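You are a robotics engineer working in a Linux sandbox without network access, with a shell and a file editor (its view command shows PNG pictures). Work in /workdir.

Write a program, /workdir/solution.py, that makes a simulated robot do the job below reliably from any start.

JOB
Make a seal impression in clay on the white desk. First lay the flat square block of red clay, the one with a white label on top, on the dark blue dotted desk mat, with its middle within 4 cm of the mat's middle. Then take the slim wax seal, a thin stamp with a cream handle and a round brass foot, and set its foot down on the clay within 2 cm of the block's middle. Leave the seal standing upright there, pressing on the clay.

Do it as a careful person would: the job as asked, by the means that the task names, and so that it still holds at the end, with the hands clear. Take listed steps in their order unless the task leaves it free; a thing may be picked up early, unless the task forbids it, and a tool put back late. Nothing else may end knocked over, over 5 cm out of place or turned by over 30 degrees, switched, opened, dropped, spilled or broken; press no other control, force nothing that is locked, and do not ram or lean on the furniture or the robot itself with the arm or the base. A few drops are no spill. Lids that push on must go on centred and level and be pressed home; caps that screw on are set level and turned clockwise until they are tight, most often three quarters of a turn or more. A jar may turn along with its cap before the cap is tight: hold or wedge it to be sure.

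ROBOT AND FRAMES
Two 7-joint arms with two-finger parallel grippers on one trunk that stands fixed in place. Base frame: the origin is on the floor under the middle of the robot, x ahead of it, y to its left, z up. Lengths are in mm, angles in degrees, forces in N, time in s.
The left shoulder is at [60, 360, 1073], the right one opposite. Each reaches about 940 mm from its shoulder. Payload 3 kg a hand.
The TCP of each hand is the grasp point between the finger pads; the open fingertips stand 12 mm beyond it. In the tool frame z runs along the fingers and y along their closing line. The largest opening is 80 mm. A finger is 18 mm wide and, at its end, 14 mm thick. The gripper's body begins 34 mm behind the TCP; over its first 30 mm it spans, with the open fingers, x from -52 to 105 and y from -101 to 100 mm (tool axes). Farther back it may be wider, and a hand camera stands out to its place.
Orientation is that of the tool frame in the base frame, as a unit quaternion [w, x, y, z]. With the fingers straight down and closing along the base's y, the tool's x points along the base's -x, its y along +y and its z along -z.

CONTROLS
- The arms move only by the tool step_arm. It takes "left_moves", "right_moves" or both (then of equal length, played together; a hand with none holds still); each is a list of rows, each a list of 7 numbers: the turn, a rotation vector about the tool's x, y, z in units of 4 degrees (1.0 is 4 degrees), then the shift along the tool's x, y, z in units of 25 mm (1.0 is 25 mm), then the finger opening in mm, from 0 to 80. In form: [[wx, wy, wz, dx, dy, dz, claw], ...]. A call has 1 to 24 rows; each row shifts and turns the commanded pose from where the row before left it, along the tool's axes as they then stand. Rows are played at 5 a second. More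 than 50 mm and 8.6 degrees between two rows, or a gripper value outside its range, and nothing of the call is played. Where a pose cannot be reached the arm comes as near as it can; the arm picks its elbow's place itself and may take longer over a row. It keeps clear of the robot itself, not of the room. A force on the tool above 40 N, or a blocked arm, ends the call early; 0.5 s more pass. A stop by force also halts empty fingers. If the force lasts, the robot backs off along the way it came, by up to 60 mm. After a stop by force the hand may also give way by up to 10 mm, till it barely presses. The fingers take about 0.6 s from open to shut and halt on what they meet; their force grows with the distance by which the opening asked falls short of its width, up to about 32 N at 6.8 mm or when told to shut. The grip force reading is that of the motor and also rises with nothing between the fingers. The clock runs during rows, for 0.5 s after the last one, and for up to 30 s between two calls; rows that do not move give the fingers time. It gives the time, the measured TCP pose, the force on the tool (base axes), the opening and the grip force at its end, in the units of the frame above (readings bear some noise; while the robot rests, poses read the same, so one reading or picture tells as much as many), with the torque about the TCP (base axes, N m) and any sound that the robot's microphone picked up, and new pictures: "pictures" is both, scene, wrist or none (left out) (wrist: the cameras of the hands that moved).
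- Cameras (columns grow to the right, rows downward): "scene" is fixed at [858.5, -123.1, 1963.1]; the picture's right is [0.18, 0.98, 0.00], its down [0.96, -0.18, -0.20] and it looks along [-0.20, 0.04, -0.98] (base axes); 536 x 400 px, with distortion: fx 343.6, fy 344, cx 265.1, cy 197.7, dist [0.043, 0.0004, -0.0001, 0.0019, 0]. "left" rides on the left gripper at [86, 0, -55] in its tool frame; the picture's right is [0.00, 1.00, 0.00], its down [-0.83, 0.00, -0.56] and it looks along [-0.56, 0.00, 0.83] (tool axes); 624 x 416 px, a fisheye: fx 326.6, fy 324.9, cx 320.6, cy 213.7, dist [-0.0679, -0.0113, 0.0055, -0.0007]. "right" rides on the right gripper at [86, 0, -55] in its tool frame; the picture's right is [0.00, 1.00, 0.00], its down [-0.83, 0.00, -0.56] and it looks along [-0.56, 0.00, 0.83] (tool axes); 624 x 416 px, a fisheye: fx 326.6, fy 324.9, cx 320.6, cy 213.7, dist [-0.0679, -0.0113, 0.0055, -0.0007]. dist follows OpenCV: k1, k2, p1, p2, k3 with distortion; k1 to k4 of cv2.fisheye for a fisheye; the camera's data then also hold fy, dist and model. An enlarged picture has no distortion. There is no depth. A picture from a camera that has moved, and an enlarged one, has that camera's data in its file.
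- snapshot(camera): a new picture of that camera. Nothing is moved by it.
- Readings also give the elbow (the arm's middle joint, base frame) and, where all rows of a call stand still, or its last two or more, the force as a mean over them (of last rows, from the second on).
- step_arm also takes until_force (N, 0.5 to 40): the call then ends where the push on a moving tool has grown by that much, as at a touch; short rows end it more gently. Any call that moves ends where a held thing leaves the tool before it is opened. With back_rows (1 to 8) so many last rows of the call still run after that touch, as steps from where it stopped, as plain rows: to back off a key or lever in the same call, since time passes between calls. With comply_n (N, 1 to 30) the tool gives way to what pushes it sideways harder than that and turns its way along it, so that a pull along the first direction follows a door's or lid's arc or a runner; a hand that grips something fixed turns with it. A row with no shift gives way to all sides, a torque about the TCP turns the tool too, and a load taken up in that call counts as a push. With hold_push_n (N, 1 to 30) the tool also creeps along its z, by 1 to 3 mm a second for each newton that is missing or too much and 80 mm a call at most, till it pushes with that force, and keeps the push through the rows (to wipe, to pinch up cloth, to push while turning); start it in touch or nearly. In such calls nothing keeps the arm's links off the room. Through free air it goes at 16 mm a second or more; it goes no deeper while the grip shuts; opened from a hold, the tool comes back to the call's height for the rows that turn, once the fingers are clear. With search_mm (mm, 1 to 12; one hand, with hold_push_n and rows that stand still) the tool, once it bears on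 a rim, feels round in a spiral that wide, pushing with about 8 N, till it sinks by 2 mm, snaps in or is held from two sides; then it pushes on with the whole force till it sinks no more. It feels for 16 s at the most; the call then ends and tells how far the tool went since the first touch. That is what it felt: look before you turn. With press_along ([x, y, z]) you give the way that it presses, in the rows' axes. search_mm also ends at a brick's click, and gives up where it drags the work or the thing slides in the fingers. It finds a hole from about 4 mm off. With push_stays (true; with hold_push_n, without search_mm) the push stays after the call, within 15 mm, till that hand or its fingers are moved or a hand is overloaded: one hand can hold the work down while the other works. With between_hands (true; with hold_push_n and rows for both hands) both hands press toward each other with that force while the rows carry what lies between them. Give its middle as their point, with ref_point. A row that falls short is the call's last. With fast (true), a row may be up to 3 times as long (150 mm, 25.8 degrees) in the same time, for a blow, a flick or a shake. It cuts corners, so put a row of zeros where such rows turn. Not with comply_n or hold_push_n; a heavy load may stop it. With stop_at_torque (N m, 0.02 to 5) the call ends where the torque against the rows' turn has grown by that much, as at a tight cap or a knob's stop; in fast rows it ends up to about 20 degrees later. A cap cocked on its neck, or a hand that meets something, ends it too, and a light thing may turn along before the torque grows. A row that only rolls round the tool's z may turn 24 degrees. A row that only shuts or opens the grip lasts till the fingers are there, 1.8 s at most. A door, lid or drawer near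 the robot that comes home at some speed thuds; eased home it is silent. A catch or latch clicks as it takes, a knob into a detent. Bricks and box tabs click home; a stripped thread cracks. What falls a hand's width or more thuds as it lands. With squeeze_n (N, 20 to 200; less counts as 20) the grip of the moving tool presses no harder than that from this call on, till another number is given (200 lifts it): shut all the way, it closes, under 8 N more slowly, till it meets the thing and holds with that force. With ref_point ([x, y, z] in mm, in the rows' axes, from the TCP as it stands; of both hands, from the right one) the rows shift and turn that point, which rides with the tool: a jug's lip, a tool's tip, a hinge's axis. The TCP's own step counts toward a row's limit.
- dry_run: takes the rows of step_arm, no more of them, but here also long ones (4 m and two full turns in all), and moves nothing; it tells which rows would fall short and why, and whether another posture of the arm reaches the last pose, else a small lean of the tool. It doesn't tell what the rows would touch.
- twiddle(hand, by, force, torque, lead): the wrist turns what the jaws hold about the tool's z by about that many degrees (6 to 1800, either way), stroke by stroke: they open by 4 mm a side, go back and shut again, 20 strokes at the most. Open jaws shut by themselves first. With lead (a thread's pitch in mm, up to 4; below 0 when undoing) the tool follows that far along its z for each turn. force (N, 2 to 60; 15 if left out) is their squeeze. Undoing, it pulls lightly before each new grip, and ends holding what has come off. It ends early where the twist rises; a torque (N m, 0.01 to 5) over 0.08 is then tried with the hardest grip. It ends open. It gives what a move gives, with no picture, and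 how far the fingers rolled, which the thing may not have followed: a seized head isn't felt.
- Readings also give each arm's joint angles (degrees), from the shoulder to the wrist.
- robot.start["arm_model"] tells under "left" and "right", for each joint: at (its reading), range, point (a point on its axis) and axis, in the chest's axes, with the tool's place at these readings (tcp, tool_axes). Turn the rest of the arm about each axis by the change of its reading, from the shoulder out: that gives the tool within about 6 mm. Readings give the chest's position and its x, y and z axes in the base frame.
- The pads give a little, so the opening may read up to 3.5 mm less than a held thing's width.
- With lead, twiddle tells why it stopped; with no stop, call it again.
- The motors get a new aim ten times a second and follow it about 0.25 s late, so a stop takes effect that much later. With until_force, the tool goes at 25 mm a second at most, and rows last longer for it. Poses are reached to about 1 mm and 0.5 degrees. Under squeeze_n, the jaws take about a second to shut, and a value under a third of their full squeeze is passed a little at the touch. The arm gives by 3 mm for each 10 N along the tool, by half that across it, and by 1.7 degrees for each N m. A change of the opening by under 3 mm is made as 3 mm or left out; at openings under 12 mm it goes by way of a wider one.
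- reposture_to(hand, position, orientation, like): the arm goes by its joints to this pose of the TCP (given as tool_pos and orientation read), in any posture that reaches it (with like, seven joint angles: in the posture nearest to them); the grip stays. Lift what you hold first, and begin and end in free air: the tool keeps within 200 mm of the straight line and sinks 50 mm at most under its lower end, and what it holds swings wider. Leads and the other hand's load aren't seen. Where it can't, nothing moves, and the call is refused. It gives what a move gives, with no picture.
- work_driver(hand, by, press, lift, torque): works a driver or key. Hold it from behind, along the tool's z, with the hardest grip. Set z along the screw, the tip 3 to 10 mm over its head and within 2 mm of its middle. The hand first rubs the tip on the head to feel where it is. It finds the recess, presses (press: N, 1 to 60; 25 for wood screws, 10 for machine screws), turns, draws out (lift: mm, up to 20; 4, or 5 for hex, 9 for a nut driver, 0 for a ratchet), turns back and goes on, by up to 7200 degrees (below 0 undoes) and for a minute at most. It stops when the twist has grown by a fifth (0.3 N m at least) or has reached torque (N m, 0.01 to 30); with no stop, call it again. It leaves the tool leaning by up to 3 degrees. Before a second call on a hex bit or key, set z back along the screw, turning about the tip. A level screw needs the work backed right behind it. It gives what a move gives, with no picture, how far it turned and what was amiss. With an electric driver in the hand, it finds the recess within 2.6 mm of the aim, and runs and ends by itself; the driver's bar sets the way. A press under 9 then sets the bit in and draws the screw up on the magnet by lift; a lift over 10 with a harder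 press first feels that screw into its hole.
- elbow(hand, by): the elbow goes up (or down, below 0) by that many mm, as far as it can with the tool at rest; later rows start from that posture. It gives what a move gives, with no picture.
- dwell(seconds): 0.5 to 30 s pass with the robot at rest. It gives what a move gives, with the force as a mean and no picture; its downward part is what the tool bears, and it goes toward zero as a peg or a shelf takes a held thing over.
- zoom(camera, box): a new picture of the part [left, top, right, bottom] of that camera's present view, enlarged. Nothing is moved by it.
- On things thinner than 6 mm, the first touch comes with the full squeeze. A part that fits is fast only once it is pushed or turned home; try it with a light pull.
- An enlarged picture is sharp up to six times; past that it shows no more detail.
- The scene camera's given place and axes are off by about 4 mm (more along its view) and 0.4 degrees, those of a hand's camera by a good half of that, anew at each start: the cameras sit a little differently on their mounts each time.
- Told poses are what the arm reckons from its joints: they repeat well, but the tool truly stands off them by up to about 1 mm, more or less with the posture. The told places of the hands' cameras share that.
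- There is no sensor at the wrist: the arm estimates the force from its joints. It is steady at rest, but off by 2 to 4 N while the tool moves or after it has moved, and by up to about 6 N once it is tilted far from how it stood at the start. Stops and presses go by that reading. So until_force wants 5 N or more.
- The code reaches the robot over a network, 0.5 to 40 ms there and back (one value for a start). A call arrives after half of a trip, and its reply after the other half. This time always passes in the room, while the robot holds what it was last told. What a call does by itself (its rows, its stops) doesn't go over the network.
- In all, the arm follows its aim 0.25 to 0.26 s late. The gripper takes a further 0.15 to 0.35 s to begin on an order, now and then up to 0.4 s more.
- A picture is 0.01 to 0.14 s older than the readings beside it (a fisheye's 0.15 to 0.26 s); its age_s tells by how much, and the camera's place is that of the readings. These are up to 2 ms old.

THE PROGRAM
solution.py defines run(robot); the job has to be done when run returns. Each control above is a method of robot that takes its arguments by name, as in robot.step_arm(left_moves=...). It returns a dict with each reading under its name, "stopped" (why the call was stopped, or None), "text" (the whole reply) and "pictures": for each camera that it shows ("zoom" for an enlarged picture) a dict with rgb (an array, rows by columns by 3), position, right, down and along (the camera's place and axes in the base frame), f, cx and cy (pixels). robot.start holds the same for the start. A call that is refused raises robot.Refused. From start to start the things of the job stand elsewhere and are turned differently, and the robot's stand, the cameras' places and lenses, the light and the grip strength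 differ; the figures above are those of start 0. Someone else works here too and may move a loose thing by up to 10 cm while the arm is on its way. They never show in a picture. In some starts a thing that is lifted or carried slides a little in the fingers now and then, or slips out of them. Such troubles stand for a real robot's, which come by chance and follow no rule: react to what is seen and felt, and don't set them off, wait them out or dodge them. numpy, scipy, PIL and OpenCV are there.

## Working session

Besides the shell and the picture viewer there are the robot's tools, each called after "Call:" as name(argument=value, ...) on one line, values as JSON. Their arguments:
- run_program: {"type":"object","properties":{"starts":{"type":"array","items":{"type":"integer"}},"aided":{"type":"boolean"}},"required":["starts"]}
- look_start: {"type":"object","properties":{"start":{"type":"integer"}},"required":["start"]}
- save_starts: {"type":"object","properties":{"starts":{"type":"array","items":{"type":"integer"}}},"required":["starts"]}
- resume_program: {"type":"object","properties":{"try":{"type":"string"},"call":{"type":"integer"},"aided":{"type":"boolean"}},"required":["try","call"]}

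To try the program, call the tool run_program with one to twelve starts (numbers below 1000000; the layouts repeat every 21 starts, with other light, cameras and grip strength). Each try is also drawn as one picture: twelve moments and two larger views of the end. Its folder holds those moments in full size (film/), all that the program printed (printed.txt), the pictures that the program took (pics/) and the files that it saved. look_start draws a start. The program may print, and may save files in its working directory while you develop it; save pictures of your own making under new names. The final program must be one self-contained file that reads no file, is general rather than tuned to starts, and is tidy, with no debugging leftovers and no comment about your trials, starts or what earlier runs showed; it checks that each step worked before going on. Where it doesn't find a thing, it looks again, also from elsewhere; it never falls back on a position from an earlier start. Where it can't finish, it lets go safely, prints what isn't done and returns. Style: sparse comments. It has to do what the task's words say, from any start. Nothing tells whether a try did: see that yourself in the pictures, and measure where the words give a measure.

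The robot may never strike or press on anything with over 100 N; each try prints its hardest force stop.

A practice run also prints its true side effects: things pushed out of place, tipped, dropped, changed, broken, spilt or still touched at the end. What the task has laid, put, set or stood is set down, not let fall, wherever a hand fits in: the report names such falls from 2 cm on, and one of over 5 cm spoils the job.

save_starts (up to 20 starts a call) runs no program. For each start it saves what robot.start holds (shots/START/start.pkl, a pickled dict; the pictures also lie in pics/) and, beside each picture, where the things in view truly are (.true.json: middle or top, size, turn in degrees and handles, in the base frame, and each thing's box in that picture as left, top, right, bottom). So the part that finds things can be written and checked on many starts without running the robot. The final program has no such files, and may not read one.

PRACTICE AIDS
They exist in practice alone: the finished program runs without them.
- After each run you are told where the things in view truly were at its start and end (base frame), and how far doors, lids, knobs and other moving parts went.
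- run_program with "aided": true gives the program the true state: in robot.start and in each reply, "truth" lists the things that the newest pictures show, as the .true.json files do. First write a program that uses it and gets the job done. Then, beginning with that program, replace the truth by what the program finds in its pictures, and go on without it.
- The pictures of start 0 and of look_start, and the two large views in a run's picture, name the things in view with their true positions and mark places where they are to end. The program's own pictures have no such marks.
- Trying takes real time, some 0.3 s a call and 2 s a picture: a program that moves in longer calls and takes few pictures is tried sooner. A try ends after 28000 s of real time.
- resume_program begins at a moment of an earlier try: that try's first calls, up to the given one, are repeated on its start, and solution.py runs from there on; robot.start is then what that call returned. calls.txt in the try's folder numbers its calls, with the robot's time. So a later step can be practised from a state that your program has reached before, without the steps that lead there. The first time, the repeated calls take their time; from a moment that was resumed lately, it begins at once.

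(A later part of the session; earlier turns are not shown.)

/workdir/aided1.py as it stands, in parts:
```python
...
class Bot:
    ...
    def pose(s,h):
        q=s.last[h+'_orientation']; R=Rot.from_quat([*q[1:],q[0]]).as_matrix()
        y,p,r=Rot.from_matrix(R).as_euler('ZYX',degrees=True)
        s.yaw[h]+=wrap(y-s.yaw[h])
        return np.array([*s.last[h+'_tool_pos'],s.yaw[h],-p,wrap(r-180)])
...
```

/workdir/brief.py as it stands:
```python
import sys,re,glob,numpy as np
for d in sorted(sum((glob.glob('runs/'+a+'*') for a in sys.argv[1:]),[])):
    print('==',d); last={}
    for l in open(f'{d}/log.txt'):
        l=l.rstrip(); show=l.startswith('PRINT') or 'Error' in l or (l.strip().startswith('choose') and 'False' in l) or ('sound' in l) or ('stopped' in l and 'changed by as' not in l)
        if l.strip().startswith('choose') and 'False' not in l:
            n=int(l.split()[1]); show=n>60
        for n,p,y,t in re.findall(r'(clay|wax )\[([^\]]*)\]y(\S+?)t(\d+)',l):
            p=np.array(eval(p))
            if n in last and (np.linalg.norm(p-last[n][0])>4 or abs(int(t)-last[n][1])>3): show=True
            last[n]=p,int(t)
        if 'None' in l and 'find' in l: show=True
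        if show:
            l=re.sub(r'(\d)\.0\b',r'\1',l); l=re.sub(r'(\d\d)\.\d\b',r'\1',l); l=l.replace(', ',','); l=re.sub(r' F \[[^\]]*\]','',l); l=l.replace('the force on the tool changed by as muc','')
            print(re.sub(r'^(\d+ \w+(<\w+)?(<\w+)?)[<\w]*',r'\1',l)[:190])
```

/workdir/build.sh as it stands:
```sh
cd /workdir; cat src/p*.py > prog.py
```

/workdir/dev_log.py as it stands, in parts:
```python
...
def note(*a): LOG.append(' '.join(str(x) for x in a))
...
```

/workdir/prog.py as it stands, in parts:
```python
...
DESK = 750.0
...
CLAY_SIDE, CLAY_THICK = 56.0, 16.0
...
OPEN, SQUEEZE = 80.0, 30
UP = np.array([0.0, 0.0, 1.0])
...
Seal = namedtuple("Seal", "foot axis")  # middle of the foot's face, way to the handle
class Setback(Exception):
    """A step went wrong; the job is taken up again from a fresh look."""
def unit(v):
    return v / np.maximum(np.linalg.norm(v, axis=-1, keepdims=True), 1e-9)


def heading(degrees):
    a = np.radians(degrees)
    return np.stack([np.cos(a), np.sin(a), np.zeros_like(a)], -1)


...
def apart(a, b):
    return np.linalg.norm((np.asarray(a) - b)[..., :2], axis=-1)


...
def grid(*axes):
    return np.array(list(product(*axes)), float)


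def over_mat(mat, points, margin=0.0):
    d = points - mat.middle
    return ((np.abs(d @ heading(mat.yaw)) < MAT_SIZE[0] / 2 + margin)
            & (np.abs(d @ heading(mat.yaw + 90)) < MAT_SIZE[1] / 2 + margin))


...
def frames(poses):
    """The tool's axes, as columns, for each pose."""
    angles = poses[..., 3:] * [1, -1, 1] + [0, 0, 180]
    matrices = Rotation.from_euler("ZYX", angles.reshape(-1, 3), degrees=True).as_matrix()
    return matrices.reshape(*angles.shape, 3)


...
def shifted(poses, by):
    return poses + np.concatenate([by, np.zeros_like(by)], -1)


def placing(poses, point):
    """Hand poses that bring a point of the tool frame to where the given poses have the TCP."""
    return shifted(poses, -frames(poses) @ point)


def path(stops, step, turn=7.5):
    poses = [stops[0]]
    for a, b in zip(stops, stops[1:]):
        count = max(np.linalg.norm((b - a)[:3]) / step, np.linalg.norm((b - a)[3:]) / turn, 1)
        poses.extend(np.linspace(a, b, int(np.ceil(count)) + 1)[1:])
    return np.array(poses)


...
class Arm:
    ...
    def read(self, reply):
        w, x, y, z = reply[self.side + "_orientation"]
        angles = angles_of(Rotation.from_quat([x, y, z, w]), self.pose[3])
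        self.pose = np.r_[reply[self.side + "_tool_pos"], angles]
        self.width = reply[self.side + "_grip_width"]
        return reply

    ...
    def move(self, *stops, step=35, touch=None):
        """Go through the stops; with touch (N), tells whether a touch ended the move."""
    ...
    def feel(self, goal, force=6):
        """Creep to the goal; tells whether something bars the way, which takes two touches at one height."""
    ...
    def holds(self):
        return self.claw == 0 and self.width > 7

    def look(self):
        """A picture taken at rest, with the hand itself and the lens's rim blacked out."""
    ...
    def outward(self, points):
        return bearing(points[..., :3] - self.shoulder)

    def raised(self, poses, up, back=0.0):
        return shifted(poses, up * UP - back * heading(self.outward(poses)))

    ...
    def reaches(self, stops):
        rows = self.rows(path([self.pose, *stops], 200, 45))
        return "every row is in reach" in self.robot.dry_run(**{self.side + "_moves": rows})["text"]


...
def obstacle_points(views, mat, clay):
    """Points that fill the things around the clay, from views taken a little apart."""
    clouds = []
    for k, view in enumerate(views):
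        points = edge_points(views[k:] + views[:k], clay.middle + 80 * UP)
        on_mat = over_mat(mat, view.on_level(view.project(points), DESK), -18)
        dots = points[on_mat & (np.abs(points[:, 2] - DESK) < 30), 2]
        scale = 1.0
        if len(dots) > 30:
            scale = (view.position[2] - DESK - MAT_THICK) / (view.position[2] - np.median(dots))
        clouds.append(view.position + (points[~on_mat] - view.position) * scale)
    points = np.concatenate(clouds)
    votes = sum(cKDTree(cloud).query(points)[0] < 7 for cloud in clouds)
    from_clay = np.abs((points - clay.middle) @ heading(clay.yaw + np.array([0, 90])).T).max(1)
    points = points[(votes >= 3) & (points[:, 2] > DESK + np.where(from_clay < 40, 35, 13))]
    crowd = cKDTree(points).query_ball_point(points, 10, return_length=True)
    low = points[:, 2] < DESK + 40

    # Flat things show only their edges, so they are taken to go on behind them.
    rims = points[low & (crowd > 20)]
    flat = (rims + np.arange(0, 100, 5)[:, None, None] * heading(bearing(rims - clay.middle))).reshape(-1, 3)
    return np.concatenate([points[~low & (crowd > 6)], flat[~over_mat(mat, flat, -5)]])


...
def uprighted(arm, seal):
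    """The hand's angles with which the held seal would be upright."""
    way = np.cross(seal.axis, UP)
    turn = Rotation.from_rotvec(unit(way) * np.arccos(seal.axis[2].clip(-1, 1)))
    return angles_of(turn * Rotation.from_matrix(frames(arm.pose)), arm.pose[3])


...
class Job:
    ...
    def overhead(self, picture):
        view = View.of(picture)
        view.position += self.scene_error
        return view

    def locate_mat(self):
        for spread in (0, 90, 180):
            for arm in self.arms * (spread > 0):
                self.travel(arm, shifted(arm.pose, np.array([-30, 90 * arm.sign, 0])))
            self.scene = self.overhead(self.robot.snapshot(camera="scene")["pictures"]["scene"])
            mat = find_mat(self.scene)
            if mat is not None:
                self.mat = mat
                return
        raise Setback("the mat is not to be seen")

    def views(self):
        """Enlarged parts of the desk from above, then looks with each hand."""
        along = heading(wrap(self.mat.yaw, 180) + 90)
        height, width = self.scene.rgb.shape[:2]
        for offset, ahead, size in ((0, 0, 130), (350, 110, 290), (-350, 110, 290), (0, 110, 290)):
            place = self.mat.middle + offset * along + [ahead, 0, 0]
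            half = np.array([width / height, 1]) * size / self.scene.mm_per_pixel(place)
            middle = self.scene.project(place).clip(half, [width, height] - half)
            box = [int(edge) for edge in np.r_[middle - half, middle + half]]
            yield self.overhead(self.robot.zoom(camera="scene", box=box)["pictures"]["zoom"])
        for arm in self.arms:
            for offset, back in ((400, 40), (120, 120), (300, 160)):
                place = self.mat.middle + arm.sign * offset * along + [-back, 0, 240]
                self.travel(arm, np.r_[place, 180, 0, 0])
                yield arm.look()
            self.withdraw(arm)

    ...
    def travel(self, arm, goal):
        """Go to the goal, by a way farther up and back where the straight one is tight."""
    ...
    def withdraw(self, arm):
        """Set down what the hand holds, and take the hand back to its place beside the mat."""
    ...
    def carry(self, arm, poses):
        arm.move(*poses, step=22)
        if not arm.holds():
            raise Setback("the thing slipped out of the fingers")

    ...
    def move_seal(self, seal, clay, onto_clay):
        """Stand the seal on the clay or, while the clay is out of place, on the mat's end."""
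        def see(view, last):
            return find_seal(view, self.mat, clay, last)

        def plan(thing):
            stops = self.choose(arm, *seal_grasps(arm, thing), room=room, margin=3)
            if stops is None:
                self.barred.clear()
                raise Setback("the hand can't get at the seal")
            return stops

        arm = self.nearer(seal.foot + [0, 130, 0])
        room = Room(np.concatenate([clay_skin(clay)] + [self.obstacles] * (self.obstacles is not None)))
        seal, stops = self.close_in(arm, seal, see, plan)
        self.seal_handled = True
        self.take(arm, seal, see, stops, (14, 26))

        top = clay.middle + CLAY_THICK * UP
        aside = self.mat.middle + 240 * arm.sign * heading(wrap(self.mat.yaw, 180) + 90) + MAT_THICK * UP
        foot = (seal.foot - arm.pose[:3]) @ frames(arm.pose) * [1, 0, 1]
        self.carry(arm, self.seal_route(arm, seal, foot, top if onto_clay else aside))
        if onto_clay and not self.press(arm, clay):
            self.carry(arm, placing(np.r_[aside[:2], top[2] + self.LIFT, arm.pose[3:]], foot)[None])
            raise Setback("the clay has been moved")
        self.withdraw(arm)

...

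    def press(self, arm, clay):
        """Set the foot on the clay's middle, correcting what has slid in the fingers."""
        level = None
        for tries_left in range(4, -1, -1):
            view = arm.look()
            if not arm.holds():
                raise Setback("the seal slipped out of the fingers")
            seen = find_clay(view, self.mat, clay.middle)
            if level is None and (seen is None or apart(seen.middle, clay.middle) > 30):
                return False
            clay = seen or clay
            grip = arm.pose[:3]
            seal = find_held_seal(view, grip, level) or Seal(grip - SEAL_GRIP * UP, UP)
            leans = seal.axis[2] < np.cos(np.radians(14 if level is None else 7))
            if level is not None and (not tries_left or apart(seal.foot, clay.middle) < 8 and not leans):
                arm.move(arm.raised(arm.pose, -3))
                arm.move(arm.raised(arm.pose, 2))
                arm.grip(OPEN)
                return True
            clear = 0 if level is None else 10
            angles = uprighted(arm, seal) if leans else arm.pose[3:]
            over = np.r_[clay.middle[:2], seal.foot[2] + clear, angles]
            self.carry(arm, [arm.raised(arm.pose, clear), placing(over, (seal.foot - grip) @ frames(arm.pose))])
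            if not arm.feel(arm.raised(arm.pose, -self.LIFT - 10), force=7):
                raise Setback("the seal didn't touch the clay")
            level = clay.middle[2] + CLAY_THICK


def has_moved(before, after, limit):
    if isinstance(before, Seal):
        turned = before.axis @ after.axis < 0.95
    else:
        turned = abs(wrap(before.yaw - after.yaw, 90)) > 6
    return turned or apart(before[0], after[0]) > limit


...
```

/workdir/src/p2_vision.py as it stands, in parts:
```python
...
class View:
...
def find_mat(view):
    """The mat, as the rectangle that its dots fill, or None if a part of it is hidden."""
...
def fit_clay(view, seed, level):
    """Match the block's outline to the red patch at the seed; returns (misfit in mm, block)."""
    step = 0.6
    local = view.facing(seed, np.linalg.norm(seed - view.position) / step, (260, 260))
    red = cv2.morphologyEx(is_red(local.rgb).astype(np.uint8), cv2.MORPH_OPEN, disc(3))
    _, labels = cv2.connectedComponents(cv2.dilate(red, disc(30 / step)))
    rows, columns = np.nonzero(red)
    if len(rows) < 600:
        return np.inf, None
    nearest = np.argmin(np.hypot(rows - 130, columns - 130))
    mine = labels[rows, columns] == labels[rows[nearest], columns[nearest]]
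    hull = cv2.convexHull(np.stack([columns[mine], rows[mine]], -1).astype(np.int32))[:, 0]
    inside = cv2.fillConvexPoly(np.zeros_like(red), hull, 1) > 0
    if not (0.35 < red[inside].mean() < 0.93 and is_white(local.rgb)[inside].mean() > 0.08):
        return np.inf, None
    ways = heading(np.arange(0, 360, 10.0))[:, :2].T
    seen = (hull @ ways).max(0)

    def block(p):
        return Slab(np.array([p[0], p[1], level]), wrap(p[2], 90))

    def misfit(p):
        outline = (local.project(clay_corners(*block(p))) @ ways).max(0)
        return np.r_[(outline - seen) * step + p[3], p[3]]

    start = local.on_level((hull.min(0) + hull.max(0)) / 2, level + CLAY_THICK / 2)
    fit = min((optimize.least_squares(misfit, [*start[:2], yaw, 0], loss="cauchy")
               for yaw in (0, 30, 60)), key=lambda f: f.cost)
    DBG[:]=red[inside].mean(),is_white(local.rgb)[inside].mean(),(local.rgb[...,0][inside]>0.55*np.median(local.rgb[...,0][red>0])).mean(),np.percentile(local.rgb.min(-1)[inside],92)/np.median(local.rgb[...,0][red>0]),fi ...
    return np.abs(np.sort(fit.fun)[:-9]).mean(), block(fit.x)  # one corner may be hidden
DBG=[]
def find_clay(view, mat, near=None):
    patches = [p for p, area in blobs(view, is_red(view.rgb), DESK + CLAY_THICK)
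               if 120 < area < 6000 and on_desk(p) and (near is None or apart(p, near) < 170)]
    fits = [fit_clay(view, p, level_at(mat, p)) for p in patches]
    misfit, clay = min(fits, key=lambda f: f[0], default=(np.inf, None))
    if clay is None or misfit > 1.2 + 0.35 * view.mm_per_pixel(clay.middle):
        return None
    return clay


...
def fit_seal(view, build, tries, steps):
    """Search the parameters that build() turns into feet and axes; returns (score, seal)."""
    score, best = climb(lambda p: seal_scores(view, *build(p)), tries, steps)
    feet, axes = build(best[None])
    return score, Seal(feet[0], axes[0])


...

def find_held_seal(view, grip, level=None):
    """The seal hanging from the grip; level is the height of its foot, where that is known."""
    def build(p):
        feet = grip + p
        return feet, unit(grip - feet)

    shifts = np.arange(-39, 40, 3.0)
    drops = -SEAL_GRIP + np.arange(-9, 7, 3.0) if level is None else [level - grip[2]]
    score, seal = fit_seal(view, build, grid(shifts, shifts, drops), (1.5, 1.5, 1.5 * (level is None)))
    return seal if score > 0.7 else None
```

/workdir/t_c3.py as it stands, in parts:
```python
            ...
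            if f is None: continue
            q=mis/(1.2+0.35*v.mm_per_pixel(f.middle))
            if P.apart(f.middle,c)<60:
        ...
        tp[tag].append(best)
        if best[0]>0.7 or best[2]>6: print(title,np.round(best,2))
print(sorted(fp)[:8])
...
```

```bash
cd /workdir; python - <<'E'
p='/workdir/src/p2_vision.py'; s=open(p).read()
a=s.index("    DBG[:]=red[inside]"); b=s.index("DBG=[]\n")+len("DBG=[]\n")
s=s[:a]+'''    shown = np.sort(fit.fun)[:-9]  # one corner may be hidden
    return np.abs(shown).mean() + max(fit.x[3], 0), block(fit.x)
'''+s[b:]
s=s.replace("misfit > 1.2 + 0.35 * view","misfit > 0.7 + 0.2 * view")
open(p,'w').write(s)
E
sh build.sh; sed -i 's/(1.2+0.35\*v.mm/(0.7+0.2*v.mm/; s/best\[0\]>0.7 or best\[2\]>6/best[0]>0.85 or (best[2]>6 and best[0]<1)/' t_c3.py; python t_c3.py | cut -c1-700 | grep -v "^[a-zA-Z]* [0-9]* \["
```

```text
005_start10 22 spre left [0.52 8.34 7.03]
005_start10 23 sdown left [ 0.83 19.08 29.31]
005_start10 24 sshut left [ 0.97 34.38 20.93]
005_start10 25 slift left [ 0.64 23.5   6.2 ]
005_start13 0 start right [ 1.37  7.34 11.8 ]
005_start2 15 spre left [ 1.51 12.99  9.61]
005_start4 22 spre left [ 1.89 15.95  7.46]
005_start5 10 set right [1.31 3.   0.14]
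005_start5 11 open right [1.23 3.05 0.17]
005_start5 16 sdown left [ 1.23 15.33 18.51]
42 right [ 5.41 21.59  4.91]
64 right [ 1.15 16.2   4.23]
86 right [ 2.06 30.19 42.88]
96 right [ 4.62 19.61 12.35]
[(np.float64(0.66), '005_start4 30 saway left', [217.0, -690.0, 0.0]), (np.float64(0.67), '005_start4 30 saway left', [217.0, -690.0, 0.0]), (np.float64(0.72), '005_start10 29 sopen left', [219.0, -679.0, 0.0]), (np.float64(0.75), '005_start10 28 sset left', [219.0, -681.0, 0.0]), (np.float64(0.75), '005_start10 28 sset left', [219.0, -680.0, 0.0]), (np.float64(0.75), '005_start10 29 sopen left', [219.0, -679.0, 0.0]), (np.float64(0.78), '005_start4 29 sopen left', [226.0, -704.0, 0.0]), (np.float64(0.85), '005_start3 21 sset left', [212.0, -672.0, 0.0])]
```

```bash
cd /workdir; python - <<'E'
p='src/p2_vision.py'; s=open(p).read()
s=s.replace("max(fit.x[3], 0)","max(fit.x[3] - 1.5, 0)")
open(p,'w').write(s)
p='src/p3_arm.py'; s=open(p).read()
s=s.replace('''        rows = self.rows(path([self.pose, *stops], 200, 45))
''','''        poses = path([self.pose, *stops], 200, 45)
        rows = self.rows(poses[np.linspace(0, len(poses) - 1, min(len(poses), 25)).round().astype(int)])
''')
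open(p,'w').write(s)
p='src/p4_room.py'; s=open(p).read()
s=s.replace('''        on_mat = over_mat(mat, view.on_level''','''        if len(points) < 50:
            raise Setback("the hand's pictures show too little of the desk")
        on_mat = over_mat(mat, view.on_level''')
open(p,'w').write(s)
p='src/p6_job.py'; s=open(p).read()
a=s.index("    def locate_mat(self):"); b=s.index("    def views(self):")
s=s[:a]+'''    def locate_mat(self):
        """From above; failing that, with the hands' cameras from high up."""
        self.scene = self.overhead(self.robot.snapshot(camera="scene")["pictures"]["scene"])
        self.mat = find_mat(self.scene) or self.mat
        for height, arm in product((370, 450), self.arms):
            if self.mat is None:
                self.travel(arm, np.array([460, 90 * arm.sign, DESK + height, 180, 0, 0]))
                self.mat = find_mat(arm.look())
                self.withdraw(arm)
        if self.mat is None:
            raise Setback("the mat is not to be seen")

'''+s[b:]
open(p,'w').write(s)
E
sh build.sh; cat prog.py dev_log.py > solution.py
```

```text
(no output)
```

Call:
run_program(starts=[0,13,12,17], aided=true)

```text
start 0: the program ran to its end; ended at 109 s after 66 calls; force stops 0; side effects: none; picture: runs/015_start0/film.png
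truly, at the start (base frame, mm): clay block middle [871.0, -327.0, 758.0], turned 29.0 degrees; dotted desk mat middle [633.0, -25.0, 751.0], turned 180.0 degrees; wax seal middle [895.0, 421.0, 790.0], turned 57.0 degrees; sliding window middle [496.0, -937.0, 1087.0], slid to 0.0 (shut 0.0, open 450.0); painted stone middle [185.0, -872.0, 769.0], turned 180.0 degrees; pen case lid middle [640.0, -670.0, 805.0], turned to -0.0 degrees (shut 0.0, open 110.0); fineliner middle [639.0, -655.0, 791.0], turned -177.0 degrees; fineliner middle [640.0, -670.0, 791.0], turned -177.0 degrees; pen case middle [640.0, -670.0, 793.0], turned -177.0 degrees; fineliner middle [641.0, -685.0, 791.0], turned -177.0 degrees; spiral diary middle [630.0, -650.0, 775.0], turned 176.0 degrees; card folder middle [640.0, -650.0, 758.0], turned -178.0 degrees; staple box middle [870.0, -20.0, 794.0], turned 180.0 degrees; market leaflet middle [-40.0, -812.0, 883.0], its own corners [[20.0, -782.0, 797.0], [-100.0, -782.0, 797.0], [-100.0, -819.0, 976.0], [20.0, -819.0, 976.0]], 21% lying open; binder clip middle [933.0, 160.0, 756.0], turned -158.0 degrees; note pad middle [620.0, -410.0, 774.0], turned 171.0 degrees
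truly, at the end (base frame, mm): clay block middle [633.0, -20.0, 761.0], turned 29.0 degrees; dotted desk mat middle [633.0, -25.0, 751.0], turned 180.0 degrees; wax seal middle [633.0, -20.0, 809.0], turned 19.0 degrees; note pad middle [620.0, -410.0, 774.0], turned 171.0 degrees; order pad middle [640.0, -418.0, 766.0], turned -176.0 degrees; spiral sketchbook middle [635.0, -420.0, 756.0], turned 177.0 degrees; fineliner middle [639.0, -655.0, 791.0], turned -177.0 degrees; spiral diary middle [630.0, -650.0, 775.0], turned 176.0 degrees; pen case lid middle [640.0, -670.0, 805.0], turned to -0.0 degrees (shut 0.0, open 110.0); fineliner middle [640.0, -670.0, 791.0], turned -177.0 degrees; pen case middle [640.0, -670.0, 793.0], turned -177.0 degrees; card folder middle [640.0, -650.0, 758.0], turned -178.0 degrees; fineliner middle [641.0, -685.0, 791.0], turned -177.0 degrees
truly, parts that move: sliding window slides from 0 (shut) to 450 (open) mm: 0 at the start, 0 to 0 on the way, 0 at the end; pen case lid turns from 0 (shut) to 110 (open) degrees: -0 at the start, -0 to -0 on the way, -0 at the end; desk lamp power button slides from 0 (shut) to 2 (open) mm: -0 at the start, -0 to -0 on the way, -0 at the end; stapler arm turns from 0 (shut) to 6 (open) degrees: -0 at the start, -0 to -0 on the way, -0 at the end; clip case lid turns from 0 (shut) to 110 (open) degrees: -0 at the start, -0 to -0 on the way, -0 at the end
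Done: the seal stands on the clay.

start 13: the program ran to its end; ended at 104 s after 60 calls; force stops 0; side effects: none; picture: runs/015_start13/film.png
truly, at the start (base frame, mm): clay block middle [907.0, -363.0, 758.0], turned 73.0 degrees; dotted desk mat middle [633.0, -25.0, 751.0], turned 180.0 degrees; wax seal middle [798.0, 401.0, 790.0], turned -142.0 degrees; sliding window middle [496.0, -937.0, 1087.0], slid to 0.0 (shut 0.0, open 450.0); painted stone middle [185.0, -872.0, 769.0], turned 180.0 degrees; pen case lid middle [640.0, -670.0, 805.0], turned to -0.0 degrees (shut 0.0, open 110.0); fineliner middle [639.0, -655.0, 791.0], turned -177.0 degrees; fineliner middle [640.0, -670.0, 791.0], turned -177.0 degrees; fineliner middle [641.0, -685.0, 791.0], turned -177.0 degrees; pen case middle [640.0, -670.0, 793.0], turned -177.0 degrees; spiral diary middle [630.0, -650.0, 775.0], turned 176.0 degrees; card folder middle [640.0, -650.0, 758.0], turned -178.0 degrees; staple box middle [870.0, -20.0, 794.0], turned 180.0 degrees; market leaflet middle [-40.0, -812.0, 883.0], its own corners [[20.0, -782.0, 797.0], [-100.0, -782.0, 797.0], [-100.0, -819.0, 976.0], [20.0, -819.0, 976.0]], 21% lying open; binder clip middle [935.0, 130.0, 756.0], turned 158.0 degrees; stapler arm middle [933.0, 34.0, 792.0], turned to -0.0 degrees (shut 0.0, open 6.0)
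truly, at the end (base frame, mm): clay block middle [634.0, -29.0, 761.0], turned 73.0 degrees; dotted desk mat middle [633.0, -25.0, 751.0], turned 180.0 degrees; wax seal middle [635.0, -29.0, 809.0], turned -179.0 degrees; note pad middle [620.0, -410.0, 774.0], turned 171.0 degrees; order pad middle [640.0, -418.0, 766.0], turned -176.0 degrees; spiral sketchbook middle [635.0, -420.0, 756.0], turned 177.0 degrees; fineliner middle [639.0, -655.0, 791.0], turned -177.0 degrees; spiral diary middle [630.0, -650.0, 775.0], turned 176.0 degrees; pen case lid middle [640.0, -670.0, 805.0], turned to -0.0 degrees (shut 0.0, open 110.0); fineliner middle [640.0, -670.0, 791.0], turned -177.0 degrees; pen case middle [640.0, -670.0, 793.0], turned -177.0 degrees; card folder middle [640.0, -650.0, 758.0], turned -178.0 degrees; fineliner middle [641.0, -685.0, 791.0], turned -177.0 degrees
truly, parts that move: sliding window slides from 0 (shut) to 450 (open) mm: 0 at the start, 0 to 0 on the way, 0 at the end; pen case lid turns from 0 (shut) to 110 (open) degrees: -0 at the start, -0 to -0 on the way, -0 at the end; stapler arm turns from 0 (shut) to 6 (open) degrees: -0 at the start, -0 to -0 on the way, -0 at the end; desk lamp power button slides from 0 (shut) to 2 (open) mm: -0 at the start, -0 to -0 on the way, -0 at the end; clip case lid turns from 0 (shut) to 110 (open) degrees: -0 at the start, -0 to -0 on the way, -0 at the end
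Done: the seal stands on the clay.

start 12: the program ran to its end; ended at 158 s after 103 calls; force stops 0; side effects: none; picture: runs/015_start12/film.png
truly, at the start (base frame, mm): clay block middle [859.0, -383.0, 758.0], turned -137.0 degrees; dotted desk mat middle [633.0, -75.0, 751.0], turned 180.0 degrees; wax seal middle [665.0, 304.0, 790.0], turned 7.0 degrees; note pad middle [620.0, -460.0, 774.0], turned 171.0 degrees; order pad middle [640.0, -468.0, 766.0], turned -176.0 degrees; spiral sketchbook middle [635.0, -470.0, 756.0], turned 177.0 degrees; fineliner middle [639.0, -705.0, 791.0], turned -177.0 degrees; pen case lid middle [640.0, -720.0, 805.0], turned to -0.0 degrees (shut 0.0, open 110.0); spiral diary middle [630.0, -700.0, 775.0], turned 176.0 degrees; fineliner middle [640.0, -720.0, 791.0], turned -177.0 degrees; pen case middle [640.0, -720.0, 793.0], turned -177.0 degrees; card folder middle [640.0, -700.0, 758.0], turned -178.0 degrees; fineliner middle [640.0, -735.0, 791.0], turned -177.0 degrees; flower pen middle [955.0, -535.0, 872.0], turned 180.0 degrees
truly, at the end (base frame, mm): clay block middle [635.0, -75.0, 761.0], turned -135.0 degrees; dotted desk mat middle [633.0, -75.0, 751.0], turned 180.0 degrees; wax seal middle [636.0, -75.0, 809.0], turned -26.0 degrees; note pad middle [620.0, -460.0, 774.0], turned 171.0 degrees; order pad middle [640.0, -468.0, 766.0], turned -176.0 degrees; spiral sketchbook middle [635.0, -470.0, 756.0], turned 177.0 degrees; fineliner middle [639.0, -705.0, 791.0], turned -177.0 degrees; spiral diary middle [630.0, -700.0, 775.0], turned 176.0 degrees; pen case lid middle [640.0, -720.0, 805.0], turned to -0.0 degrees (shut 0.0, open 110.0); fineliner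 middle [640.0, -720.0, 791.0], turned -177.0 degrees; pen case middle [640.0, -720.0, 793.0], turned -177.0 degrees; card folder middle [640.0, -700.0, 758.0], turned -178.0 degrees; fineliner middle [640.0, -735.0, 791.0], turned -177.0 degrees
truly, parts that move: pen case lid turns from 0 (shut) to 110 (open) degrees: -0 at the start, -0 to -0 on the way, -0 at the end; desk lamp power button slides from 0 (shut) to 2 (open) mm: -0 at the start, -0 to -0 on the way, -0 at the end; stapler arm turns from 0 (shut) to 6 (open) degrees: -0 at the start, -0 to -0 on the way, -0 at the end; clip case lid turns from 0 (shut) to 110 (open) degrees: -0 at the start, -0 to -0 on the way, -0 at the end
Setback: the right arm was stopped in row 6 (right hand): the held thing left the tool; the commanded pose is now the measured one
Done: the seal stands on the clay.

start 17: the program ran to its end; ended at 103 s after 60 calls; force stops 0; side effects: none; picture: runs/015_start17/film.png
truly, at the start (base frame, mm): clay block middle [833.0, -470.0, 758.0], turned 104.0 degrees; dotted desk mat middle [633.0, -125.0, 751.0], turned 180.0 degrees; wax seal middle [875.0, 277.0, 790.0], turned 148.0 degrees; painted stone middle [185.0, -972.0, 769.0], turned -180.0 degrees; pen case lid middle [640.0, -769.0, 805.0], turned to -0.0 degrees (shut 0.0, open 110.0); spiral diary middle [630.0, -750.0, 775.0], turned 176.0 degrees; sliding window middle [496.0, -1036.0, 1087.0], slid to 0.0 (shut 0.0, open 450.0); fineliner middle [639.0, -755.0, 791.0], turned -177.0 degrees; fineliner middle [640.0, -770.0, 791.0], turned -177.0 degrees; pen case middle [640.0, -770.0, 793.0], turned -177.0 degrees; fineliner middle [641.0, -785.0, 791.0], turned -177.0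 degrees; card folder middle [640.0, -750.0, 758.0], turned -178.0 degrees; note pad middle [620.0, -510.0, 774.0], turned 171.0 degrees; binder clip middle [933.0, 61.0, 756.0], turned -157.0 degrees
truly, at the end (base frame, mm): clay block middle [638.0, -133.0, 761.0], turned 104.0 degrees; dotted desk mat middle [633.0, -125.0, 751.0], turned 180.0 degrees; wax seal middle [635.0, -131.0, 809.0], turned 113.0 degrees; note pad middle [620.0, -510.0, 774.0], turned 171.0 degrees; order pad middle [640.0, -518.0, 766.0], turned -176.0 degrees; spiral sketchbook middle [635.0, -520.0, 756.0], turned 177.0 degrees
truly, parts that move: pen case lid turns from 0 (shut) to 110 (open) degrees: -0 at the start, -0 to -0 on the way, -0 at the end; sliding window slides from 0 (shut) to 450 (open) mm: 0 at the start, 0 to 0 on the way, 0 at the end; desk lamp power button slides from 0 (shut) to 2 (open) mm: -0 at the start, -0 to -0 on the way, -0 at the end; stapler arm turns from 0 (shut) to 6 (open) degrees: -0 at the start, -0 to -0 on the way, -0 at the end; clip case lid turns from 0 (shut) to 110 (open) degrees: -0 at the start, -0 to -0 on the way, -0 at the end
Done: the seal stands on the clay.
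```

```bash
cd /workdir; python brief.py 012 | head -120
```

```text
(no output)
```

```bash
cd /workdir; python brief.py 015_start12 | head -120; python brief.py 015_start0 015_start13 015_start17 | grep -v "choose\|None"
```

```text
== runs/015_start12
    choose 693 ([858,-380,767,313,14,0],[858,-380,767,313,14,0],9.1) 7.5
    choose 693 ([858,-381,767,313,14,0],[858,-381,767,313,14,0],9.5) 0.5
17 move<close_in<lay_clay 35 r [848,-381,805] [313,13,-0.3] w 80  clay[832,-436,758]y-137.0t0 wax [665,304,790]y7.0t0
18 look<close_in<lay_clay 36 r [848,-381,805] [313,13,-0.2] w 80  clay[829,-442,758]y-137.0t0 wax [665,304,790]y7.0t0
    choose 693 False 0.4
    choose 924 ([845,-396,780,342,26,0],[897,-305,780,342,26,0],21) 1.5
    choose 693 False 0.4
    choose 924 ([845,-395,780,342,26,0],[898,-304,780,342,26,0],21) 1.8
29 move<slide<lay_clay 54 r [897,-305,780] [342,26,-0.6] w 80  clay[881,-352,758]y-137.0t0 wax [665,304,790]y7.0t0
    choose 693 ([880,-348,768,313,22,0],[880,-348,768,313,22,0],17) 0.7
    choose 693 ([880,-350,768,313,22,0],[880,-350,768,313,22,0],17) 0.6
    choose 81 ([633,-74,783,313,22,-0.1],[633,-74,783,313,22,-0.1],30) 0.2
44 move<carry<lay_clay 74 r [827,-290,783] [313,21,0.1] w 27 stopped in row 6 (right hand): the held thing left the tool; the comma clay[858,-326,758]y-135.0t0 wax [665,304,790]y7.0t0
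PRINT Setback: the right arm was stopped in row 6 (right hand): the held thing left the tool; the commanded pose is now the measured one
    choose 693 ([857,-323,768,316,22,0],[857,-323,768,316,22,0],17) 0.6
    choose 693 ([858,-325,768,315,22,0],[858,-325,768,315,22,0],17) 0.5
    choose 81 ([633,-75,785,315,21,0.1],[633,-75,785,315,21,0.1],34) 0.2
62 move<carry<lay_clay 102 r [633,-74,784] [315,22,0.2] w 55  clay[634,-75,767]y-135.0t7 wax [665,304,790]y7.0t0
63 move<feel<lay_clay 103 r [633,-74,780] [315,22,0.2] w 55 stopped in row 3 (right hand):  clay[635,-75,763]y-135.0t0 wax [665,304,790]y7.0t0
    find_seal None 0
87 move<carry<move_seal 137 l [634,-72,848] [143,-14,-0] w 20  clay[635,-75,761]y-135.0t0 wax [634,-74,825]y-25.0t1
89 move<carry<press 140 l [627,-66,848] [143,-14,-0.1] w 20  clay[635,-75,761]y-135.0t0 wax [628,-68,826]y-25.0t1
90 move<feel<press 141 l [628,-66,832] [143,-14,-0.1] w 20 stopped in row 6 (left hand): h clay[635,-75,761]y-135.0t0 wax [628,-68,809]y-25.0t1
93 move<carry<press 145 l [636,-74,842] [143,-14,-0.1] w 20  clay[635,-75,761]y-135.0t0 wax [637,-75,820]y-25.0t1
94 move<feel<press 146 l [637,-74,831] [143,-14,-0.1] w 20 stopped in row 4 (left hand): h clay[635,-75,761]y-135.0t0 wax [637,-75,809]y-26.0t1
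PRINT Done: the seal stands on the clay.
== runs/015_start0
25 move<carry<lay_clay 50 r [633,-20,784] [28,21,-0.1] w 55  clay[633,-20,775]y29.0t0 wax [895,421,790]y57.0t0
26 move<feel<lay_clay 52 r [633,-19,771] [28,22,-0.1] w 55 stopped in row 5 (right hand):  clay[634,-20,761]y29.0t0 wax [895,421,790]y57.0t0
49 move<carry<move_seal 85 l [652,20,849] [146,-14,0] w 20  clay[633,-20,761]y29.0t0 wax [651,20,825]y19.0t2
50 move<carry<move_seal 86 l [631,-15,848] [146,-14,0] w 20  clay[633,-20,761]y29.0t0 wax [630,-15,825]y19.0t2
52 move<carry<press 89 l [625,-10,848] [146,-14,0.1] w 20  clay[633,-20,761]y29.0t0 wax [624,-10,825]y19.0t2
53 move<feel<press 90 l [626,-10,832] [146,-14,0.1] w 20 stopped in row 6 (left hand): h clay[633,-20,761]y29.0t0 wax [624,-10,809]y19.0t2
56 move<carry<press 94 l [635,-19,843] [146,-14,0.1] w 20  clay[633,-20,761]y29.0t0 wax [634,-19,820]y19.0t2
57 move<feel<press 95 l [636,-19,832] [146,-14,0.1] w 20 stopped in row 5 (left hand): h clay[633,-20,761]y29.0t0 wax [634,-19,809]y19.0t2
PRINT Done: the seal stands on the clay.
== runs/015_start13
24 move<carry<lay_clay 50 r [634,-28,780] [342,21,0] w 55  clay[633,-28,771]y73.0t0 wax [798,401,790]y-142.0t0
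25 move<feel<lay_clay 51 r [634,-28,770] [342,21,0.1] w 55 stopped in row 4 (right hand):  clay[634,-29,761]y73.0t0 wax [798,401,790]y-142.0t0
48 move<carry<move_seal 87 l [633,-25,848] [145,-14,0.1] w 19  clay[634,-28,761]y73.0t0 wax [633,-24,825]y-178.0t3
50 move<carry<press 90 l [634,-31,848] [145,-15,0.2] w 19  clay[634,-28,761]y73.0t0 wax [635,-30,825]y-179.0t2
51 move<feel<press 92 l [635,-31,833] [145,-15,0.2] w 19 stopped in row 6 (left hand): h clay[634,-29,761]y73.0t0 wax [635,-30,809]y-179.0t2
PRINT Done: the seal stands on the clay.
== runs/015_start17
24 move<carry<lay_clay 50 r [638,-132,782] [14,6,-0.2] w 55  clay[638,-133,773]y104.0t0 wax [875,277,790]y148.0t0
25 move<feel<lay_clay 51 r [638,-132,770] [14,5.9,-0] w 55 stopped in row 5 (right hand):  clay[638,-133,761]y104.0t0 wax [875,277,790]y148.0t0
48 move<carry<move_seal 86 l [643,-137,851] [139,-15,-0.1] w 20  clay[638,-133,761]y104.0t0 wax [640,-135,826]y113.0t1
50 move<carry<press 88 l [638,-132,851] [139,-15,0] w 20  clay[638,-133,761]y104.0t0 wax [635,-129,826]y113.0t1
51 move<feel<press 90 l [638,-133,833] [139,-15,0] w 20 stopped in row 6 (left hand): h clay[638,-133,761]y104.0t0 wax [635,-130,809]y113.0t1
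PRINT Done: the seal stands on the clay.
```

```bash
cd /workdir; python - <<'E'
p='src/p2_vision.py'; s=open(p).read()
a=s.index("def find_held_seal")
s=s[:a]+'''def find_held_seal(view, grip, level):
    """The seal hanging from the grip with its foot at this level."""
    def build(p):
        feet = np.c_[grip[:2] + p, np.full(len(p), level)]
        return feet, unit(grip - feet)

    shifts = np.arange(-39, 40, 3.0)
    score, seal = fit_seal(view, build, grid(shifts, shifts), (1.5, 1.5))
    return seal if score > 0.7 else None
'''
open(p,'w').write(s)
p='src/p6_job.py'; s=open(p).read()
a=s.index("    def press(self"); b=s.index("def has_moved")
s=s[:a]+'''    def press(self, arm, clay, foot):
        """Press the foot on the clay's middle, correcting what has slid; tells whether the clay was there."""
        level = (arm.pose[:3] + frames(arm.pose) @ foot)[2]
        for touches in range(5):
            view = arm.look()
            if not arm.holds():
                raise Setback("the seal slipped out of the fingers")
            seen = find_clay(view, self.mat, clay.middle)
            if not touches and (seen is None or apart(seen.middle, clay.middle) > 30):
                return False
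            clay, grip = seen or clay, arm.pose[:3]
            seal = find_held_seal(view, grip, level) or Seal(np.r_[grip[:2], level], UP)
            leans = seal.axis[2] < np.cos(np.radians(7 if touches else 14))
            if touches and apart(seal.foot, clay.middle) < 8 and not leans:
                break
            clear = 10 if touches else 0
            over = np.r_[clay.middle[:2], level + clear, uprighted(arm, seal) if leans else arm.pose[3:]]
            self.carry(arm, [arm.raised(arm.pose, clear), placing(over, (seal.foot - grip) @ frames(arm.pose))])
            if not arm.feel(arm.raised(arm.pose, -self.LIFT - 10), force=7):
                raise Setback("the seal didn't touch the clay")
            level = clay.middle[2] + CLAY_THICK
        arm.move(arm.raised(arm.pose, -3))
        arm.move(arm.raised(arm.pose, 2))
        arm.grip(OPEN)
        return True


'''+s[b:]
s=s.replace("not self.press(arm, clay):","not self.press(arm, clay, foot):")
open(p,'w').write(s)
E
cat > dev_fault.py <<'E'

def knock(job,arm,at,direction,z,length=75,before=35):
    d=heading(np.float64(direction)); yaw=180+arm.outward(at)
    job.withdraw(arm); arm.grip(0); arm.claw=1
    a=np.r_[(at-before*d)[:2],z,yaw,0,0]
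    arm.move(arm.raised(a,110),a); arm.move(shifted(a,length*d),step=14); arm.move(arm.raised(arm.pose,100)); arm.grip(OPEN)
    job.robot.dwell(seconds=4); note('PRINT fault injected')
def prepare(job):
    spy=job.robot; truth=lambda n: np.array(spy.T[n]['centre'])
    kind,direction=FAULTS[int(truth('wax seal')[0])]
    done=[]
    if kind=='topple_start':
        knock(job,job.arms[0],truth('wax seal'),direction,825,length=50); job.seal_handled=False
    if kind in('topple_end','shove_end'):
        real=job.move_seal
        def move_seal(*a,**k):
            real(*a,**k)
            if not done:
                done.append(1); job.robot.snapshot(camera='scene')
                if kind=='topple_end': knock(job,job.arms[0],truth('wax seal'),direction,843,length=50)
        job.move_seal=move_seal
    if kind in('shove_clay','shove_carry'):
        real=job.move_seal if kind=='shove_clay' else job.press
        def f(*a,**k):
            if not done:
                done.append(1)
                if kind=='shove_clay': knock(job,job.arms[1],truth('clay block'),direction,770,length=110,before=65)
                else:
                    arm=job.arms[0]; here=arm.pose; arm.move(shifted(here,np.array([0,260,0]))); w=job.withdraw
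                    knock(job,job.arms[1],truth('clay block'),direction,770,length=110,before=65); w(job.arms[1]); arm.move(here)
            return real(*a,**k)
        setattr(job,real.__name__,f)
E
cat > mk.sh <<'E'
cd /workdir; sh build.sh; cat prog.py dev_log.py dev_fault.py > solution.py; echo "FAULTS=$1" >> solution.py
E
sh mk.sh "{816:('topple_start',200),583:('topple_end',90),825:('topple_end',0)}"
```

```text
(no output)
```

Call:
run_program(starts=[1,5,9], aided=true)

```text
start 1: the program ran to its end; ended at 157 s after 92 calls; force stops 0; side effects: none; picture: runs/016_start1/film.png
truly, at the start (base frame, mm): clay block middle [917.0, -340.0, 758.0], turned 90.0 degrees; dotted desk mat middle [683.0, -75.0, 751.0], turned 180.0 degrees; wax seal middle [816.0, 348.0, 790.0], turned -174.0 degrees; note pad middle [670.0, -460.0, 774.0], turned 171.0 degrees; order pad middle [690.0, -468.0, 766.0], turned -176.0 degrees; spiral sketchbook middle [685.0, -470.0, 756.0], turned 177.0 degrees; staple box middle [920.0, -70.0, 794.0], turned 180.0 degrees; binder clip middle [983.0, 111.0, 756.0], turned -157.0 degrees; binder clip middle [985.0, 81.0, 756.0], turned 158.0 degrees; stapler arm middle [983.0, -16.0, 792.0], turned to -0.0 degrees (shut 0.0, open 6.0)
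truly, at the end (base frame, mm): clay block middle [680.0, -78.0, 761.0], turned 90.0 degrees; dotted desk mat middle [683.0, -75.0, 751.0], turned 180.0 degrees; wax seal middle [682.0, -78.0, 809.0], turned -70.0 degrees; note pad middle [670.0, -460.0, 774.0], turned 171.0 degrees; order pad middle [690.0, -468.0, 766.0], turned -176.0 degrees; spiral sketchbook middle [685.0, -470.0, 756.0], turned 177.0 degrees; spiral diary middle [680.0, -700.0, 775.0], turned 176.0 degrees; fineliner middle [689.0, -705.0, 791.0], turned -177.0 degrees
truly, parts that move: stapler arm turns from 0 (shut) to 6 (open) degrees: -0 at the start, -0 to -0 on the way, -0 at the end; clip case lid turns from 0 (shut) to 110 (open) degrees: -0 at the start, -0 to -0 on the way, -0 at the end; pen case lid turns from 0 (shut) to 110 (open) degrees: -0 at the start, -0 to -0 on the way, -0 at the end
Setback: the clay has been moved
Setback: the left arm fell short
Done: the seal stands on the clay.

start 5: the program ran to its end; ended at 207 s after 137 calls; force stops 0; side effects: waxseal tipped; picture: runs/016_start5/film.png
truly, at the start (base frame, mm): clay block middle [923.0, -395.0, 758.0], turned -85.0 degrees; dotted desk mat middle [633.0, -125.0, 751.0], turned 180.0 degrees; wax seal middle [583.0, 262.0, 790.0], turned -9.0 degrees; painted stone middle [185.0, -972.0, 769.0], turned 180.0 degrees; pen case lid middle [640.0, -770.0, 805.0], turned to -0.0 degrees (shut 0.0, open 110.0); spiral diary middle [630.0, -750.0, 775.0], turned 176.0 degrees; fineliner middle [639.0, -755.0, 791.0], turned -177.0 degrees; fineliner middle [640.0, -770.0, 791.0], turned -177.0 degrees; pen case middle [640.0, -770.0, 793.0], turned -177.0 degrees; fineliner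 middle [640.0, -785.0, 791.0], turned -177.0 degrees; card folder middle [640.0, -750.0, 758.0], turned -178.0 degrees; sliding window middle [496.0, -1037.0, 1087.0], slid to 0.0 (shut 0.0, open 450.0); note pad middle [620.0, -510.0, 774.0], turned 171.0 degrees; spiral sketchbook middle [635.0, -520.0, 756.0], turned 177.0 degrees; order pad middle [640.0, -518.0, 766.0], turned -176.0 degrees
truly, at the end (base frame, mm): clay block middle [635.0, -122.0, 761.0], turned -85.0 degrees; dotted desk mat middle [633.0, -125.0, 751.0], turned 180.0 degrees; wax seal middle [699.0, -123.0, 765.0], turned 8.0 degrees; note pad middle [620.0, -510.0, 774.0], turned 171.0 degrees; order pad middle [640.0, -518.0, 766.0], turned -176.0 degrees; spiral sketchbook middle [635.0, -520.0, 756.0], turned 177.0 degrees
truly, parts that move: pen case lid turns from 0 (shut) to 110 (open) degrees: -0 at the start, -0 to -0 on the way, -0 at the end; sliding window slides from 0 (shut) to 450 (open) mm: 0 at the start, 0 to 0 on the way, 0 at the end; stapler arm turns from 0 (shut) to 6 (open) degrees: -0 at the start, -0 to -0 on the way, -0 at the end; clip case lid turns from 0 (shut) to 110 (open) degrees: -0 at the start, -0 to -0 on the way, -0 at the end
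Setback: the hand can't get at the seal
Setback: the hand can't get at the seal
Setback: the hand can't get at the seal
Setback: the hand can't get at the seal
Setback: the hand can't get at the seal
Setback: the hand can't get at the seal
Setback: the hand can't get at the seal
Setback: the hand can't get at the seal
Setback: the hand can't get at the seal
Setback: the hand can't get at the seal
Not done: the seal is not on the clay

start 9: the program ran to its end; ended at 141 s after 97 calls; force stops 0; side effects: waxseal tipped; picture: runs/016_start9/film.png
truly, at the start (base frame, mm): clay block middle [840.0, -388.0, 758.0], turned 109.0 degrees; dotted desk mat middle [633.0, -125.0, 751.0], turned 180.0 degrees; wax seal middle [825.0, 261.0, 790.0], turned 122.0 degrees; note pad middle [620.0, -510.0, 774.0], turned 171.0 degrees; order pad middle [640.0, -518.0, 766.0], turned -176.0 degrees; spiral sketchbook middle [635.0, -520.0, 756.0], turned 177.0 degrees
truly, at the end (base frame, mm): clay block middle [634.0, -126.0, 761.0], turned 110.0 degrees; dotted desk mat middle [633.0, -125.0, 751.0], turned 180.0 degrees; wax seal middle [676.0, -125.0, 773.0], turned 85.0 degrees; note pad middle [620.0, -510.0, 774.0], turned 171.0 degrees; order pad middle [640.0, -518.0, 766.0], turned -176.0 degrees; spiral sketchbook middle [635.0, -520.0, 756.0], turned 177.0 degrees
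truly, parts that move: pen case lid turns from 0 (shut) to 110 (open) degrees: -0 at the start, -0 to -0 on the way, -0 at the end; stapler arm turns from 0 (shut) to 6 (open) degrees: -0 at the start, -0 to -0 on the way, -0 at the end; desk lamp power button slides from 0 (shut) to 2 (open) mm: -0 at the start, -0 to -0 on the way, -0 at the end; clip case lid turns from 0 (shut) to 110 (open) degrees: -0 at the start, -0 to -0 on the way, -0 at the end
Setback: the hand can't get at the seal
Setback: the hand can't get at the seal
Setback: the hand can't get at the seal
Setback: the hand can't get at the seal
Setback: the hand can't get at the seal
Setback: the hand can't get at the seal
Setback: the hand can't get at the seal
Setback: the hand can't get at the seal
Setback: the hand can't get at the seal
Setback: the hand can't get at the seal
Setback: the hand can't get at the seal
Setback: the hand can't get at the seal
Not done: the seal is not on the clay
```

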